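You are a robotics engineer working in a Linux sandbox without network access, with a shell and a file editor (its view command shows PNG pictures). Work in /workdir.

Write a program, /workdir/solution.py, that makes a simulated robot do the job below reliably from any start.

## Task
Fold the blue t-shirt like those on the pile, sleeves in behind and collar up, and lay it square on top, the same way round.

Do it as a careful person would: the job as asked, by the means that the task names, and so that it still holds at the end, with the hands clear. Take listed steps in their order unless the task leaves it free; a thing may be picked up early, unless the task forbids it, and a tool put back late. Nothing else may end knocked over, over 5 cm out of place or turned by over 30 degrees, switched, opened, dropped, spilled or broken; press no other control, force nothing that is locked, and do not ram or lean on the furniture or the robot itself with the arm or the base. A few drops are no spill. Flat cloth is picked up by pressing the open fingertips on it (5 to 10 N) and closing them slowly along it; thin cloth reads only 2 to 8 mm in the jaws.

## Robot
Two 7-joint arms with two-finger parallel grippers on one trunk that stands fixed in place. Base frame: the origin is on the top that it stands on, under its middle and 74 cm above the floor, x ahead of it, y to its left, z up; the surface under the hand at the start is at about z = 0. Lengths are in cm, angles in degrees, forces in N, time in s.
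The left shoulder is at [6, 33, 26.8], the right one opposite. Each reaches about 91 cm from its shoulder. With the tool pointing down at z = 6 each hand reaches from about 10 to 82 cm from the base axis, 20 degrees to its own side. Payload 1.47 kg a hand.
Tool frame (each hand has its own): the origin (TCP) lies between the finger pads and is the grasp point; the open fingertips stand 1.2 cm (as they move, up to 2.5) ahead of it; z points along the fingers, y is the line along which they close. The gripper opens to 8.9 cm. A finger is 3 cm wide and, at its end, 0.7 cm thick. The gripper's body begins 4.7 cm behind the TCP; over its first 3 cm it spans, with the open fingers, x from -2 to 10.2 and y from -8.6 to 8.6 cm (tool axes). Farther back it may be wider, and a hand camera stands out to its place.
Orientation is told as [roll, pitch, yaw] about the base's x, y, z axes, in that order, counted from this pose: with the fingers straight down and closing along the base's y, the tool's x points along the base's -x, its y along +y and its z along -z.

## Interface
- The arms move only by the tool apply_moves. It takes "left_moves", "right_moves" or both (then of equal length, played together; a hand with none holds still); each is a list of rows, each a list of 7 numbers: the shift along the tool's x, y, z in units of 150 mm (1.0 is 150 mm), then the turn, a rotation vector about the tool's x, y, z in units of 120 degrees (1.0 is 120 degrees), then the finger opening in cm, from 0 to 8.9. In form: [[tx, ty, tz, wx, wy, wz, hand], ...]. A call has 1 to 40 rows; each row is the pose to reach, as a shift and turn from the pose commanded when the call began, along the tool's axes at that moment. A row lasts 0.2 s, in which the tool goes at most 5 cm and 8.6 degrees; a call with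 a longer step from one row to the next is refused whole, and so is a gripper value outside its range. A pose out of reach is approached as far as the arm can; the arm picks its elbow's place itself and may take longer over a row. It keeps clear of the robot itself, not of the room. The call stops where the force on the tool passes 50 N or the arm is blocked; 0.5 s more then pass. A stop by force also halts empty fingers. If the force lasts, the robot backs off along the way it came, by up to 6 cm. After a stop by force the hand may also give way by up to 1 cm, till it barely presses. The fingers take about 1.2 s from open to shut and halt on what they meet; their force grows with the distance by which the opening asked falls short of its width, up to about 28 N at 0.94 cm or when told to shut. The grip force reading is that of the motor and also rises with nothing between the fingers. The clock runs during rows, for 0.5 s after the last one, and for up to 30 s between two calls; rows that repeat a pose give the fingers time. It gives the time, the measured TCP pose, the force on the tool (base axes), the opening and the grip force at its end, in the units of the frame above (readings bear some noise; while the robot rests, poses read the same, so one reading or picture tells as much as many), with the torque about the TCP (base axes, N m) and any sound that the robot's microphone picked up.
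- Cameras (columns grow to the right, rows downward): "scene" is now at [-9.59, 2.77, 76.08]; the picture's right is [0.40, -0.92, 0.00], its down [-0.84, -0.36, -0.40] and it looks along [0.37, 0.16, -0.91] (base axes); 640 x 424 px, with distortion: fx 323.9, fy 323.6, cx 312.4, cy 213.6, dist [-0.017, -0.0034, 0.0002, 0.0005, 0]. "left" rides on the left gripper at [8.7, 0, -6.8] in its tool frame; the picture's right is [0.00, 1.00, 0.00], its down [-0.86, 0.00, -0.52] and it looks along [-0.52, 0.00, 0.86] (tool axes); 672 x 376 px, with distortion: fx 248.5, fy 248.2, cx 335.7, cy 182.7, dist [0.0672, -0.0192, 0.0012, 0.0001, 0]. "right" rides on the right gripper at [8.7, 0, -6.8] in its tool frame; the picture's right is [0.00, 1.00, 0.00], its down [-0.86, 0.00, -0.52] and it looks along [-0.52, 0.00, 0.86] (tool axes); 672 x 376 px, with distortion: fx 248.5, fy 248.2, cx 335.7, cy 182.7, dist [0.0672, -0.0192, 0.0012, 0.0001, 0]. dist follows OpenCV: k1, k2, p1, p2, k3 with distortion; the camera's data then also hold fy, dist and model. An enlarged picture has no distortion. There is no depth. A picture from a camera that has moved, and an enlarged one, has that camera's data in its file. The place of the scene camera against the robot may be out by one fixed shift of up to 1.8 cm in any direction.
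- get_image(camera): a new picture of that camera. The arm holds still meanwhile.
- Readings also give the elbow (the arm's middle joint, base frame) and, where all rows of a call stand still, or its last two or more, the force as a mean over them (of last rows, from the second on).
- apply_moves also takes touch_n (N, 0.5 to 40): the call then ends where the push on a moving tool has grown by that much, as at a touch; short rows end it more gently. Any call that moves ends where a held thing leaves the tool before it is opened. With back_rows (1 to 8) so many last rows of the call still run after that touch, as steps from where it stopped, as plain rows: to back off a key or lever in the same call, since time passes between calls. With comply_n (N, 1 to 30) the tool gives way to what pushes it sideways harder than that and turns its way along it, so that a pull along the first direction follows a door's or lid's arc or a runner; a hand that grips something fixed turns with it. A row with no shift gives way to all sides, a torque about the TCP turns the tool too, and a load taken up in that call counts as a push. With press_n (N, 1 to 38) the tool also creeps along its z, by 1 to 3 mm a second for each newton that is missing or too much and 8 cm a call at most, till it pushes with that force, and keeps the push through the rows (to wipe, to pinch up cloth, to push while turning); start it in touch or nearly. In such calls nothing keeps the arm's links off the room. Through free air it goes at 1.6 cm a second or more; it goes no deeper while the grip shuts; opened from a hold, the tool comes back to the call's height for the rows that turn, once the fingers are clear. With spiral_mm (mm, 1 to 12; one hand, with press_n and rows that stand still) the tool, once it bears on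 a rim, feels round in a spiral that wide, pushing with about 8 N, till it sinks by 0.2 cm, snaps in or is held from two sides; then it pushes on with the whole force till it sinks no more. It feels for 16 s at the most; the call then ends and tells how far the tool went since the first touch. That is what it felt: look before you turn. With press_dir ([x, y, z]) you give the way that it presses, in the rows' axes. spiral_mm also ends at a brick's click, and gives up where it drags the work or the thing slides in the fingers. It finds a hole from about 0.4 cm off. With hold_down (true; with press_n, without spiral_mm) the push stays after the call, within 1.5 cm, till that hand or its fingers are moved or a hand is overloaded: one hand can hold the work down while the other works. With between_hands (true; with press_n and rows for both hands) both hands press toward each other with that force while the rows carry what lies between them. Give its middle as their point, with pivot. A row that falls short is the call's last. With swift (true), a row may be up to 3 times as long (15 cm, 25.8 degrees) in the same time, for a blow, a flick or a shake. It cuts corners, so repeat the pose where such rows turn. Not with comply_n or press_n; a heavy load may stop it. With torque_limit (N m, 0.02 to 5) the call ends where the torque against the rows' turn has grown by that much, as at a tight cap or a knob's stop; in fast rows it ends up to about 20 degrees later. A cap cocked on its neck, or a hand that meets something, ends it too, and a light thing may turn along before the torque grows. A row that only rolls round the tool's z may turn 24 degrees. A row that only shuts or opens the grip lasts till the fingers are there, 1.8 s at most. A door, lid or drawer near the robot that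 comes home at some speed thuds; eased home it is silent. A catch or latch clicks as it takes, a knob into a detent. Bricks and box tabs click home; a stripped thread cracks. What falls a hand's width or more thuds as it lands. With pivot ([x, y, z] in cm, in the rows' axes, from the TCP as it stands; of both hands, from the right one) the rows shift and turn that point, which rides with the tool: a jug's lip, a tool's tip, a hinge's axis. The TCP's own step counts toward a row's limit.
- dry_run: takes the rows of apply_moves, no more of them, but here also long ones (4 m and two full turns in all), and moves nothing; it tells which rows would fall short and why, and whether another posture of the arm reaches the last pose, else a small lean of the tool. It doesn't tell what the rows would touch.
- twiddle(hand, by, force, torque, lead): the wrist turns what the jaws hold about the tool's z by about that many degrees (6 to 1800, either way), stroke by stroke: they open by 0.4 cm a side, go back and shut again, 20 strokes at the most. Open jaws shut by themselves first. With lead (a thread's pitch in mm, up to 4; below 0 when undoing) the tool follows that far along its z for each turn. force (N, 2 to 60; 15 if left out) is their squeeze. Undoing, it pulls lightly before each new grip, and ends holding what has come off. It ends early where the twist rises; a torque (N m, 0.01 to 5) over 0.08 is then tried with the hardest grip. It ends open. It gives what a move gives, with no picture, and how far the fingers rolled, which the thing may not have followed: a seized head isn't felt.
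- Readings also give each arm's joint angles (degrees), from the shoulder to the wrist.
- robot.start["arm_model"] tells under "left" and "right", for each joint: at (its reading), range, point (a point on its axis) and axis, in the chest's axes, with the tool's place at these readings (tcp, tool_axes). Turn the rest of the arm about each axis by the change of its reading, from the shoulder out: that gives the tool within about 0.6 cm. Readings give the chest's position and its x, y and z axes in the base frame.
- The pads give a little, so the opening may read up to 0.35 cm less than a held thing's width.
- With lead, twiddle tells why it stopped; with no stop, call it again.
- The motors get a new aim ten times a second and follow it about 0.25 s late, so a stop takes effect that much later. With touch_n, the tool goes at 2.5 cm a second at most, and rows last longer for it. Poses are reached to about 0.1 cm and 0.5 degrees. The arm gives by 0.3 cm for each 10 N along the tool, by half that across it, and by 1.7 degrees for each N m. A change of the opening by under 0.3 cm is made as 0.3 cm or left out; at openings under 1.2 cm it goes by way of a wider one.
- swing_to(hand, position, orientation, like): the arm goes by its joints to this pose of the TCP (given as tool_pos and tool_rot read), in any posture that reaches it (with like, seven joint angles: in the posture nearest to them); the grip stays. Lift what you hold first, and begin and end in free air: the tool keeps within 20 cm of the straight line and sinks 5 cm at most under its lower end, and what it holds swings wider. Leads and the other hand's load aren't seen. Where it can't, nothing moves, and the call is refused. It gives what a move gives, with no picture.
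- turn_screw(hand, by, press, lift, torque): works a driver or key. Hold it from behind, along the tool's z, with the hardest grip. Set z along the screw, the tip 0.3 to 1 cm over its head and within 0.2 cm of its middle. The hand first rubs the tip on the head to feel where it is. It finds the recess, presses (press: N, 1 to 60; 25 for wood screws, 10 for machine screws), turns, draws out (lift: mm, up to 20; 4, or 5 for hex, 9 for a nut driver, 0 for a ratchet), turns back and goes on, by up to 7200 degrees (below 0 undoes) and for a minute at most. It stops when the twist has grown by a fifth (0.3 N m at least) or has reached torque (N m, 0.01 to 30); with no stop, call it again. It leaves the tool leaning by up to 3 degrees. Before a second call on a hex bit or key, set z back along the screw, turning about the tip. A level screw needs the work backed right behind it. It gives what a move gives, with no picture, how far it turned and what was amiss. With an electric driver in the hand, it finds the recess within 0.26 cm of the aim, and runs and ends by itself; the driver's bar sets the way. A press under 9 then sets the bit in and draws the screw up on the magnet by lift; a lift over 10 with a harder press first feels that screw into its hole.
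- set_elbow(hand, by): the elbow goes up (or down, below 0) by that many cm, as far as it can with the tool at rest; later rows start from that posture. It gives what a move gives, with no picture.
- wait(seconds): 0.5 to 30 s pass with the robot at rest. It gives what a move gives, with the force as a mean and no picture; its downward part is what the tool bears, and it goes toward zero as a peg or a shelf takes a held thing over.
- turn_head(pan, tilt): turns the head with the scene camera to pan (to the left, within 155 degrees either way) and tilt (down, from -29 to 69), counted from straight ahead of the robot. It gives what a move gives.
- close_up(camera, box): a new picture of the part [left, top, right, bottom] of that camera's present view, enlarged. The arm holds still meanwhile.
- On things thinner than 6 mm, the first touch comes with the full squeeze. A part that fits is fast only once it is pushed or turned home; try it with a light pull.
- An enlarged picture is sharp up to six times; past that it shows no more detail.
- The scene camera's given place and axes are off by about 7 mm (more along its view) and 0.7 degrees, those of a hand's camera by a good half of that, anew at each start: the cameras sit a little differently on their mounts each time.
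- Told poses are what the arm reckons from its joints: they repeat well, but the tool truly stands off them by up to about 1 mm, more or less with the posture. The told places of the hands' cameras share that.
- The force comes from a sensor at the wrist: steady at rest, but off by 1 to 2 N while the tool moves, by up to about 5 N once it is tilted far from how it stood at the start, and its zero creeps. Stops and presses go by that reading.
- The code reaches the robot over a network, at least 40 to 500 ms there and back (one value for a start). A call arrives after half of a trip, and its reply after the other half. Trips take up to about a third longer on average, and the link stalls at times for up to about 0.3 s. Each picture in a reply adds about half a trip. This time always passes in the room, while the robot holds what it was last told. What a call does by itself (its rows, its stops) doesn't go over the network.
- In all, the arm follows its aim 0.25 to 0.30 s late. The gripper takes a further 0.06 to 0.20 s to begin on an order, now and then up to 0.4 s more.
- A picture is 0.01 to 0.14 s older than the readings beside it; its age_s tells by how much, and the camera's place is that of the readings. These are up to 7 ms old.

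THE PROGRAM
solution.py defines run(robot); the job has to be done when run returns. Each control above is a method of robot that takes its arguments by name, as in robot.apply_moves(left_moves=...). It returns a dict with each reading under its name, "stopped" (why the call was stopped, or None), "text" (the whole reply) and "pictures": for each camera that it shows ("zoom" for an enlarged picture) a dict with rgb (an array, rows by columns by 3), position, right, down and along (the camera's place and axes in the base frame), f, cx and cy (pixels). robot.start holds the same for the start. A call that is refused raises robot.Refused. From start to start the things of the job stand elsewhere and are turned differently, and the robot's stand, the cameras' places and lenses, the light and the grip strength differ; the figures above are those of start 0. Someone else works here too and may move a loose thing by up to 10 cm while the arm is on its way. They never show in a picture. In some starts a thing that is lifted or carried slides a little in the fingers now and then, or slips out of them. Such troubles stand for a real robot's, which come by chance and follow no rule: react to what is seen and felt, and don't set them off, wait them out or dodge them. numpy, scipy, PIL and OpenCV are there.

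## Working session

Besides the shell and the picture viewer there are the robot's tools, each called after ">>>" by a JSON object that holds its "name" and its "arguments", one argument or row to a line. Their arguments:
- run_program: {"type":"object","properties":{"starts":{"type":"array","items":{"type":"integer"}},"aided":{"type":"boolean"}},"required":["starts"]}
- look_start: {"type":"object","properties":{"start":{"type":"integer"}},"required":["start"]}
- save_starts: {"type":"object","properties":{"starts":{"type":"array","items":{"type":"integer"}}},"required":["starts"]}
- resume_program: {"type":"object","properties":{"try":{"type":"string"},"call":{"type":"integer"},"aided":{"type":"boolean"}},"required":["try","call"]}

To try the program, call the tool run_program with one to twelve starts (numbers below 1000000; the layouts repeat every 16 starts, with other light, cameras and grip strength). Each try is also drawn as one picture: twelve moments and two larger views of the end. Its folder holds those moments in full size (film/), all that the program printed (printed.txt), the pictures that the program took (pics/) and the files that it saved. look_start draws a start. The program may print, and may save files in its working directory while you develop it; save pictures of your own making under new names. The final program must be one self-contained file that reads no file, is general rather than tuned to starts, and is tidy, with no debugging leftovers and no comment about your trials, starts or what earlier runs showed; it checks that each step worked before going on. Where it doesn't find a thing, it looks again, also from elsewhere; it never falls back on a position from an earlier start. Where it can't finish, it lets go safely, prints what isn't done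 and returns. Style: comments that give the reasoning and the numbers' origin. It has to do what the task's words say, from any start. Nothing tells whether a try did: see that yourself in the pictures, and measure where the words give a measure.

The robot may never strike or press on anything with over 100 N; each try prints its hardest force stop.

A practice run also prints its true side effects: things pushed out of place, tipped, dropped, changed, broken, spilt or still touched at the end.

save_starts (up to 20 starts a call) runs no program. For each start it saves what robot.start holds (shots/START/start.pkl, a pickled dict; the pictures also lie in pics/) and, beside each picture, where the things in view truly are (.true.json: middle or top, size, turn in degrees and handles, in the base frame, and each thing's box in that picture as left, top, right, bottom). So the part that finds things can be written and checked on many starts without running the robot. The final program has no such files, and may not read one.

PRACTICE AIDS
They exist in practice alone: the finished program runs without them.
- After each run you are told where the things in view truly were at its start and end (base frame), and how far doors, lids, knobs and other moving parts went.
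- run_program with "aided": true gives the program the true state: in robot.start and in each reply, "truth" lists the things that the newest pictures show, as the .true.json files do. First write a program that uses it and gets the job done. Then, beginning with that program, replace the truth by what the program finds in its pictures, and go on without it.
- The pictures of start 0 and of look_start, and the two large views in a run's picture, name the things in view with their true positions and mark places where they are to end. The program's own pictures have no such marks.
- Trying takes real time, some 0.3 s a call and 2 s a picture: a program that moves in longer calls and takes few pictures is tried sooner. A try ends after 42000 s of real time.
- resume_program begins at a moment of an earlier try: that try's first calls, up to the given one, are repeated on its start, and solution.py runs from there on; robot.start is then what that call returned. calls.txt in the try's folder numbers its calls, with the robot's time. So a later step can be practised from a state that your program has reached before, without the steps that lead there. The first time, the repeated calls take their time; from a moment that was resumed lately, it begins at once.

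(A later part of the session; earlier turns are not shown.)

>>> {"name": "run_program", "arguments": {
  "starts": [48,49,50,51,52,53,54,55,56,57,58,59],
  "aided": true
}}

```text
start 48: the program ran to its end; ended at 209 s after 93 calls; force stops 0; side effects: none; picture: runs/023_start48/film.png
truly, at the start (base frame, cm): blue t-shirt middle [29.4, 14.8, 0.8], its own corners (two of the hem, then the upper outer ends) [[41.3, -8.5, 1.6], [46.5, 27.2, 1.6], [20.7, 43.6, 0.3], [17.8, 2.8, 0.9]], the middle of its top edge [10.5, 13.8, 0.6], 55% lying open; folded blue t-shirt middle [26.3, 74.7, 2.9], turned 74.0 degrees; folded blue t-shirt middle [24.9, 74.0, 0.9], turned 71.0 degrees
truly, at the end (base frame, cm): blue t-shirt middle [28.7, 74.0, 5.0], its own corners (two of the hem, then the upper outer ends) [[16.1, 74.3, 4.1], [16.8, 81.7, 4.1], [20.5, 70.6, 4.0], [25.3, 79.5, 4.8]], the middle of its top edge [10.5, 78.7, 4.1], 30% lying open

start 49: the program ran to its end; ended at 243 s after 113 calls; force stops 0; side effects: none; picture: runs/023_start49/film.png
truly, at the start (base frame, cm): blue t-shirt middle [27.6, -5.7, 0.8], its own corners (two of the hem, then the upper outer ends) [[46.4, -23.9, 1.6], [39.9, 11.5, 1.6], [10.1, 18.8, 0.3], [20.5, -20.8, 0.9]], the middle of its top edge [10.0, -12.7, 0.6], 55% lying open
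truly, at the end (base frame, cm): blue t-shirt middle [22.6, 57.6, 5.2], its own corners (two of the hem, then the upper outer ends) [[11.5, 52.9, 6.0], [11.3, 62.5, 4.1], [17.6, 53.2, 4.0], [15.2, 62.1, 4.8]], the middle of its top edge [5.0, 60.8, 4.1], 29% lying open
Trouble: the near pinch missed the hem.

start 50: the program ran to its end; ended at 193 s after 91 calls; force stops 0; side effects: none; picture: runs/023_start50/film.png
truly, at the start (base frame, cm): blue t-shirt middle [31.8, 4.5, 0.8], its own corners (two of the hem, then the upper outer ends) [[49.5, -14.8, 1.6], [45.1, 21.0, 1.6], [15.7, 30.0, 0.3], [23.8, -10.1, 0.9]], the middle of its top edge [13.8, -1.4, 0.6], 55% lying open; folded blue t-shirt middle [23.0, 59.2, 2.9], turned 85.0 degrees
truly, at the end (base frame, cm): blue t-shirt middle [26.3, 58.5, 5.1], its own corners (two of the hem, then the upper outer ends) [[16.4, 48.8, 5.1], [15.1, 57.3, 4.3], [17.0, 51.3, 4.0], [20.9, 62.7, 5.1]], the middle of its top edge [8.3, 60.4, 4.1], 28% lying open

start 51: the program ran to its end; ended at 160 s after 75 calls; force stops 0; side effects: none; picture: runs/023_start51/film.png
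truly, at the start (base frame, cm): blue t-shirt middle [30.1, -3.5, 0.8], its own corners (two of the hem, then the upper outer ends) [[51.4, -18.8, 1.6], [39.8, 15.4, 1.6], [9.2, 18.2, 0.3], [25.3, -19.4, 0.9]], the middle of its top edge [13.7, -13.0, 0.6], 55% lying open
truly, at the end (base frame, cm): blue t-shirt middle [37.6, 55.7, 5.1], its own corners (two of the hem, then the upper outer ends) [[27.3, 47.1, 6.0], [25.4, 53.7, 4.4], [26.3, 48.5, 4.0], [34.5, 60.1, 4.8]], the middle of its top edge [20.3, 56.9, 4.1], 27% lying open; folded blue t-shirt middle [37.0, 55.8, 2.9], turned 86.0 degrees

start 52: the program ran to its end; ended at 165 s after 75 calls; force stops 0; side effects: none; picture: runs/023_start52/film.png
truly, at the start (base frame, cm): blue t-shirt middle [33.6, 11.5, 0.8], its own corners (two of the hem, then the upper outer ends) [[52.2, -6.9, 1.6], [46.1, 28.6, 1.6], [16.4, 36.3, 0.3], [26.3, -3.4, 0.9]], the middle of its top edge [15.9, 4.8, 0.6], 55% lying open; folded blue t-shirt middle [31.3, 64.1, 2.9], turned 95.0 degrees; folded blue t-shirt middle [29.8, 63.0, 0.9], turned 93.0 degrees
truly, at the end (base frame, cm): blue t-shirt middle [33.4, 65.0, 5.1], its own corners (two of the hem, then the upper outer ends) [[20.6, 58.1, 4.1], [23.1, 66.8, 4.5], [27.2, 59.3, 4.0], [27.2, 68.8, 5.4]], the middle of its top edge [14.9, 63.0, 4.1], 29% lying open

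start 53: the program ran to its end; ended at 171 s after 75 calls; force stops 0; side effects: none; picture: runs/023_start53/film.png
truly, at the start (base frame, cm): blue t-shirt middle [33.3, 12.5, 0.8], its own corners (two of the hem, then the upper outer ends) [[50.9, -6.9, 1.6], [46.6, 28.9, 1.6], [17.4, 38.1, 0.3], [25.2, -2.1, 0.9]], the middle of its top edge [15.3, 6.6, 0.6], 55% lying open; folded blue t-shirt middle [31.6, 62.3, 2.9], turned 85.0 degrees; folded blue t-shirt middle [29.9, 62.6, 0.9], turned 82.0 degrees
truly, at the end (base frame, cm): blue t-shirt middle [34.2, 62.1, 5.1], its own corners (two of the hem, then the upper outer ends) [[20.2, 59.2, 4.1], [21.1, 66.8, 4.1], [25.6, 57.7, 4.0], [29.5, 67.4, 4.9]], the middle of its top edge [16.2, 64.8, 4.1], 29% lying open

start 54: the program ran to its end; ended at 343 s after 165 calls; force stops 0; side effects: none; picture: runs/023_start54/film.png
truly, at the start (base frame, cm): blue t-shirt middle [35.1, 8.6, 0.8], its own corners (two of the hem, then the upper outer ends) [[53.8, -9.8, 1.6], [47.5, 25.7, 1.6], [17.8, 33.2, 0.3], [27.9, -6.5, 0.9]], the middle of its top edge [17.5, 1.7, 0.6], 55% lying open
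truly, at the end (base frame, cm): blue t-shirt middle [52.2, 4.2, 2.1], its own corners (two of the hem, then the upper outer ends) [[49.5, -34.1, 0.5], [56.3, -20.8, 0.2], [54.4, 30.4, 1.0], [56.6, 14.1, 0.1]], the middle of its top edge [46.0, 29.3, 1.7], 25% lying open
Not done: ['the shirt is not folded and not on the pile']

start 55: the program ran to its end; ended at 210 s after 93 calls; force stops 0; side effects: none; picture: runs/023_start55/film.png
truly, at the start (base frame, cm): blue t-shirt middle [32.0, 0.4, 0.8], its own corners (two of the hem, then the upper outer ends) [[50.0, -18.6, 1.6], [45.0, 17.1, 1.6], [15.6, 25.6, 0.3], [24.3, -14.4, 0.9]], the middle of its top edge [14.2, -5.9, 0.6], 55% lying open
truly, at the end (base frame, cm): blue t-shirt middle [32.3, 58.2, 5.2], its own corners (two of the hem, then the upper outer ends) [[17.3, 53.4, 4.1], [20.7, 61.4, 4.1], [22.9, 54.3, 4.0], [28.0, 63.4, 4.9]], the middle of its top edge [14.8, 62.8, 4.1], 28% lying open

start 56: the program ran to its end; ended at 223 s after 93 calls; force stops 0; side effects: none; picture: runs/023_start56/film.png
truly, at the start (base frame, cm): blue t-shirt middle [31.7, -3.1, 0.8], its own corners (two of the hem, then the upper outer ends) [[46.4, -24.8, 1.6], [47.3, 11.2, 1.6], [19.6, 24.4, 0.3], [21.7, -16.4, 0.9]], the middle of its top edge [13.1, -6.4, 0.6], 55% lying open
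truly, at the end (base frame, cm): blue t-shirt middle [24.7, 59.9, 5.2], its own corners (two of the hem, then the upper outer ends) [[13.9, 50.4, 4.1], [11.0, 59.3, 4.1], [19.7, 55.1, 4.0], [17.8, 62.1, 5.0]], the middle of its top edge [7.5, 53.0, 4.1], 29% lying open

start 57: the program ran to its end; ended at 186 s after 77 calls; force stops 0; side effects: none; picture: runs/023_start57/film.png
truly, at the start (base frame, cm): blue t-shirt middle [28.1, -3.6, 0.8], its own corners (two of the hem, then the upper outer ends) [[47.2, -21.6, 1.6], [40.2, 13.8, 1.6], [10.4, 20.7, 0.3], [21.2, -18.7, 0.9]], the middle of its top edge [10.6, -10.8, 0.6], 55% lying open
truly, at the end (base frame, cm): blue t-shirt middle [35.9, 56.3, 5.1], its own corners (two of the hem, then the upper outer ends) [[24.3, 48.3, 4.9], [24.0, 54.9, 4.6], [27.6, 47.8, 4.0], [31.2, 59.8, 4.9]], the middle of its top edge [17.8, 54.2, 4.1], 28% lying open

start 58: the program ran to its end; ended at 206 s after 93 calls; force stops 0; side effects: none; picture: runs/023_start58/film.png
truly, at the start (base frame, cm): blue t-shirt middle [27.5, -4.9, 0.8], its own corners (two of the hem, then the upper outer ends) [[47.8, -21.4, 1.6], [38.3, 13.4, 1.6], [7.9, 18.0, 0.3], [21.7, -20.5, 0.9]], the middle of its top edge [10.6, -13.4, 0.6], 55% lying open
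truly, at the end (base frame, cm): blue t-shirt middle [28.4, 56.4, 5.1], its own corners (two of the hem, then the upper outer ends) [[16.0, 51.2, 4.1], [14.5, 58.9, 4.3], [21.7, 49.8, 4.0], [22.3, 60.6, 4.9]], the middle of its top edge [10.7, 56.0, 4.1], 28% lying open

start 59: the program ran to its end; ended at 344 s after 176 calls; force stops 0; side effects: none; picture: runs/023_start59/film.png
truly, at the start (base frame, cm): blue t-shirt middle [33.7, 19.1, 0.8], its own corners (two of the hem, then the upper outer ends) [[49.0, -2.1, 1.6], [48.8, 33.9, 1.6], [20.8, 46.3, 0.3], [24.1, 5.5, 0.9]], the middle of its top edge [15.1, 15.3, 0.6], 55% lying open
truly, at the end (base frame, cm): blue t-shirt middle [51.5, 3.7, 2.2], its own corners (two of the hem, then the upper outer ends) [[53.9, -24.7, 0.7], [56.5, -6.6, 0.2], [53.1, 23.7, 3.3], [40.1, -4.7, 0.2]], the middle of its top edge [56.6, 23.5, 0.2], 23% lying open
Trouble: the hem was not found.
Not done: ['the shirt is not folded and not on the pile']
```

```bash
cd /workdir
for s in 54 59; do echo == $s; grep -v "^grip:pinch\|^laid" runs/023_start$s/log.txt | sed 's/F\[[^]]*\] //g; s/ e\[[^]]*\]//g' | cut -c1-190 | head -24; done
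```

```text
== 54
variant {'PAUSE': 1.5, 'SLANT': 9}
shift 0.0
grip:shake_out t=32/427 [51, 22, 5] w0.73 | [51, -22, 5] w0.68 [[46.8, -22.1, 2.0], [46.7, 21.2, 0.7], [45.1, 25.9, 0.3], [42.6, -23.7, 0.1]] [30.4, 1.6, 0.2] 5.2
fit find_collar [28.66  0.49  0.94] 0.23
fit fold_half [27.13  1.49 -2.02] 0.11
shift 0.0
grip:fold_half t=58/851 [20, 11, 69] w0.40 | [20, -29, 69] w0.44 [[26.8, -30.5, 8.0], [28.6, 12.0, 8.6], [20.9, 13.5, 52.5], [18.9, -29.9, 53.1]] [16.7, -8.4, 61.8] 68.1
grip:fold_half t=62/933 [55, 10, 32] w0.40 | [55, -28, 32] w0.44 [[26.9, -31.4, 0.2], [28.8, 12.3, 0.4], [57.6, 14.7, 15.6], [52.8, -30.9, 16.4]] [50.4, -8.2, 26.9] 31.4
strip fold_half [-1.53 -8.    0.  ] -14.3 22.8 67.3
grip:fold_half t=66/1024 [25, 10, 4] w0.40 | [25, -28, 4] w0.44 [[24.8, -31.6, 0.2], [27.5, 12.5, 0.1], [38.1, 13.8, 1.2], [35.0, -31.8, 0.5]] [18.2, -8.1, 0.2] 4.7
fit find_collar [ 18.98 -12.47   3.85] 0.75
shift 0.0
grip:shake_out t=88/1434 [51, 20, 5] w0.79 | [51, -20, 5] w0.59 [[50.8, -21.8, 0.1], [51.5, 23.7, 0.1], [51.3, 27.9, 0.1], [55.1, -24.2, 0.5]] [45.7, 3.0, 0.2] 5.5
fit find_collar [43.04 -8.21  6.48] 0.67
shift 0.0
grip:shake_out t=114/1901 [51, 22, 5] w0.33 | [51, -22, 5] w0.59 [[56.2, -22.2, 0.5], [51.2, 22.3, 0.1], [35.0, 18.7, 0.1], [52.1, -23.5, 3.0]] [37.2, -15.3, 0.2] 5.8
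fit find_collar [30.51 -3.   14.53] 0.28
fit fold_half [29.06 -2.02 12.61] 0.47
shift 0.0
grip:fold_half t=138/2115 [20, 11, 69] w0.35 | [20, -28, 69] w0.44 [[23.3, -35.6, 40.6], [28.0, -7.9, 19.3], [22.7, 10.3, 67.0], [20.7, -32.4, 45.7]] [17.7, -23.4, 63.3] 69.0
grip:fold_half t=143/2169 [56, 10, 33] w0.35 | [56, -28, 33] w0.44 [[55.4, -36.5, 3.3], [42.0, -7.7, 0.4], [57.5, 10.2, 30.0], [54.0, -32.8, 8.6]] [52.0, -23.6, 28.1] 32.0
strip fold_half [-1.44 -8.02  0.  ] -14.3 48.9 63.2
grip:fold_half t=146/2214 [29, 10, 4] w0.35 | [29, -28, 4] w0.44 [[54.0, -35.8, 0.2], [40.5, -8.1, 0.2], [29.6, 10.5, 0.4], [46.9, -32.2, 0.8]] [23.9, -23.5, 1.2] 6.2
fit find_collar [21.53 -5.59 -5.03] 0.63
== 59
variant {'PAUSE': 1.5, 'SLANT': 7}
shift 0.0
grip:shake_out t=28/304 [51, 21, 5] w0.72 | [51, -21, 5] w0.60 [[46.0, -20.8, 1.0], [48.0, 21.7, 0.5], [45.2, 26.0, 0.2], [43.5, -22.8, 0.1]] [31.0, 1.2, 0.2] 6.1
fit find_collar [29.33  0.32  1.17] 0.18
fit fold_half [28.38  0.19 -0.43] 0.11
shift 0.0
grip:fold_half t=54/699 [20, 11, 69] w0.43 | [20, -28, 69] w0.31 [[28.1, -31.0, 10.8], [26.4, 11.6, 8.0], [21.4, 9.3, 52.3], [22.8, -26.1, 54.2]] [15.9, -8.5, 62.4] 68.6
grip:fold_half t=58/767 [56, 10, 32] w0.43 | [55, -28, 32] w0.31 [[30.3, -30.5, 0.2], [27.0, 11.7, 0.2], [55.1, 10.5, 15.4], [55.0, -26.3, 16.5]] [50.0, -8.5, 28.0] 31.3
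strip fold_half [-0.95 -9.14  0.  ] -14.3 24.4 72.7
grip:fold_half t=62/851 [27, 10, 4] w0.43 | [27, -28, 4] w0.31 [[29.7, -31.0, 0.1], [25.4, 11.5, 0.2], [39.2, 12.8, 1.7], [37.3, -25.8, 0.6]] [20.1, -8.7, 0.2] 3.5
fit find_collar [18.26 -9.04  0.28] 0.23
strip is_half_folded [18.26 -9.04  0.28] -14.3 3.2 34.4
strip is_half_folded [18.26 -9.04  0.28] 0 2.2 34.7
strip is_half_folded [18.26 -9.04  0.28] 14.3 3.3 33.6
fit fold_half [17.09 -9.47 -1.43] 0.13
shift 0.0
grip:fold_half t=86/1248 [20, 11, 69] w0.65 | [20, -28, 69] w0.41 [[21.7, -28.7, 66.2], [19.6, 10.5, 62.7], [25.0, 11.6, 57.7], [24.8, -25.7, 60.4]] [16.7, -8.2, 60.1] 70.1
grip:fold_half t=90/1345 [56, 10, 32] w0.65 | [55, -28, 32] w0.41 [[56.2, -28.9, 29.0], [53.5, 11.6, 26.5], [59.6, 12.1, 20.2], [59.1, -26.1, 22.2]] [49.7, -8.2, 25.5] 32.8
strip fold_half [-1.17 -9.44  0.  ] -14.3 61.4 71.7
grip:fold_half t=94/1428 [29, 10, 4] w0.65 | [29, -28, 4] w0.41 [[29.2, -30.0, 0.2], [25.5, 9.9, 0.1], [40.0, 12.8, 0.5], [37.8, -26.6, 1.7]] [21.4, -8.2, 0.2] 4.6
fit find_collar [20.05 -8.82  0.74] 0.21
strip is_half_folded [20.05 -8.82  0.74] -14.3 3.3 35.8
strip is_half_folded [20.05 -8.82  0.74] 0 2.2 36.0
strip is_half_folded [20.05 -8.82  0.74] 14.3 2.9 33.6
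```

```bash
cd /workdir && for s in 48 49 50 51 52 53 55 56 57 58; do echo "$s $(grep '^variant' runs/023_start$s/log.txt | cut -c9-) | collar $(grep '^fit find_collar' runs/023_start$s/log.txt | awk '{print $NF}' | tr '\n' ' ')| head $(grep '^fit fold_half' runs/023_start$s/log.txt | awk '{print $NF}' | tr '\n' ' ')| shift $(grep '^shift' runs/023_start$s/log.txt | awk '{print $NF}' | tr '\n' ' ')| L $(grep '^strip is_half' runs/023_start$s/log.txt | tail -3| awk '{print $NF}' | tr '\n' ' ')| w $(grep '^grip:pinch' runs/023_start$s/log.txt | tail -n +3 | grep -o ' w[0-9.]*' | tr -d '\n') $(grep '^placed \[' runs/023_start$s/log.txt | sed 's/.*\] //')"; done; python3 dev/em.py 023
```

```text
48 {} | collar 0.19 0.16 0.16 | head 0.22 | shift 0.0 0.0 0.0 0.0 | L 37.2 37.6 35.5 | w  w0.64 w0.60 None
49 {} | collar 0.15 0.2 0.19 0.24 0.23 | head 0.1 | shift 0.0 0.0 0.0 0.0 0.0 | L 35.1 35.7 35.4 | w  w0.55 w0.48 w0.64 w0.60 None
50 {} | collar 0.23 0.21 0.22 | head 0.2 | shift 0.0 0.0 0.0 0.0 | L 35.8 36.6 36.5 | w  w0.72 w0.72 None
51 {'TAUT': 0.3} | collar 0.12 0.15 0.14 | head 0.09 | shift 0.0 0.0 0.0 0.0 | L 35.7 35.7 34.9 | w  w0.64 w0.67 None
52 {'TAUT': 1.6} | collar 0.2 0.14 0.14 | head 0.14 | shift 0.0 0.0 0.0 0.0 | L 36.0 36.3 36.0 | w  w0.62 w0.66 None
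53 {'FAR_INSET': 4.2} | collar 0.22 0.18 0.18 | head 0.2 | shift 0.0 0.0 0.0 0.0 | L 35.1 35.9 35.0 | w  w0.71 w0.65 None
55 {'PAUSE': 1.5, 'SLANT': 9} | collar 0.16 0.08 0.08 | head 0.13 | shift 0.0 0.0 0.0 0.0 | L 35.6 36.2 36.5 | w  w0.63 w0.77 None
56 {'PAUSE': 1.5, 'SLANT': 9, 'FAR_INSET': 4.2} | collar 0.22 0.17 0.17 | head 0.21 | shift 0.0 0.0 0.0 0.0 | L 35.4 35.9 35.3 | w  w0.51 w0.67 None
57 {'PAUSE': 1.5, 'SLANT': 11} | collar 0.22 0.1 0.09 | head 0.25 | shift 0.0 0.0 0.0 0.0 | L 37.4 37.2 36.2 | w  w0.68 w0.59 None
58 {'PAUSE': 1.5, 'SLANT': 11, 'TAUT': 0.3} | collar 0.21 0.24 0.24 | head 0.23 | shift 0.0 0.0 0.0 0.0 | L 36.1 35.9 34.7 | w  w0.73 w0.68 None
      left n/m/f | right n/m/f | far l/m/r | neck l/r
bare [ 14.1  13.8  13.4 -13.7 -13.4 -13.3  17.6  17.8  17.5 -17.2 -16.9]
48 [ 14.5  14.5  13.6 -13.8 -13.6 -14.1  18.3  18.1  18.2 -18.2 -17.8] cam [-0.4 -0.5] aim [0.4 0.1 0.6]
49 [ 14.8  14.5  13.6 -14.2 -14.2 -14.4  20.6  19.5  18.6 -16.4 -16.5] cam [-0.7  0.0] aim [0.5 0.2 0.8]
50 [ 13.5  13.4  13.1 -14.5 -13.7 -14.1  19.4  18.5  17.6 -17.8 -17.1] cam [0.9 0.2] aim [ 0.3  0.1 -0.1]
51 [ 13.7  13.5  12.9 -13.9 -13.1 -13.3  17.5  17.3  16.9 -18.1 -16.5] cam [-0.1 -0.1] aim [0.5 0.2 0.1]
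52 [ 14.5  14.2  13.1 -14.4 -14.2 -13.9  19.9  18.7  18.8 -18.5 -17.8] cam [0.8 0.3] aim [0.4 0.1 0.7]
53 [ 14.1  13.5  12.4 -13.5 -13.6 -14.2  18.7  17.8  17.5 -16.8 -16.8] cam [-0.3  0.2] aim [ 0.3 -0.1 -0.9]
55 [ 14.9  14.1  12.8 -14.1 -13.7 -13.9  18.3  17.5  17.8 -17.3 -16.9] cam [0.4 0.1] aim [0.6 0.0 0.3]
56 [ 15.5  14.2  13.1 -14.3 -13.7 -13.5  19.4  18.4  18.3 -18.3 -17.8] cam [0.1 0.3] aim [0.6 0.2 0.3]
57 [ 13.5  13.2  13.1 -14.7 -14.2 -13.9  17.4  17.7  18.5 -18.5 -17.2] cam [ 0.0 -0.2] aim [0.4 0.0 1.7]
58 [ 14.6  14.1  13.2 -14.5 -13.3 -13.7  17.1  17.3  17.1 -18.5 -17.9] cam [-0.4 -0.2] aim [0.2 0.1 1.1]
mean [ 14.4  13.9  13.1 -14.2 -13.7 -13.9  18.7  18.1  17.9 -17.8 -17.2] 
sd   [0.6 0.5 0.3 0.3 0.4 0.3 1.1 0.7 0.6 0.7 0.5]
```

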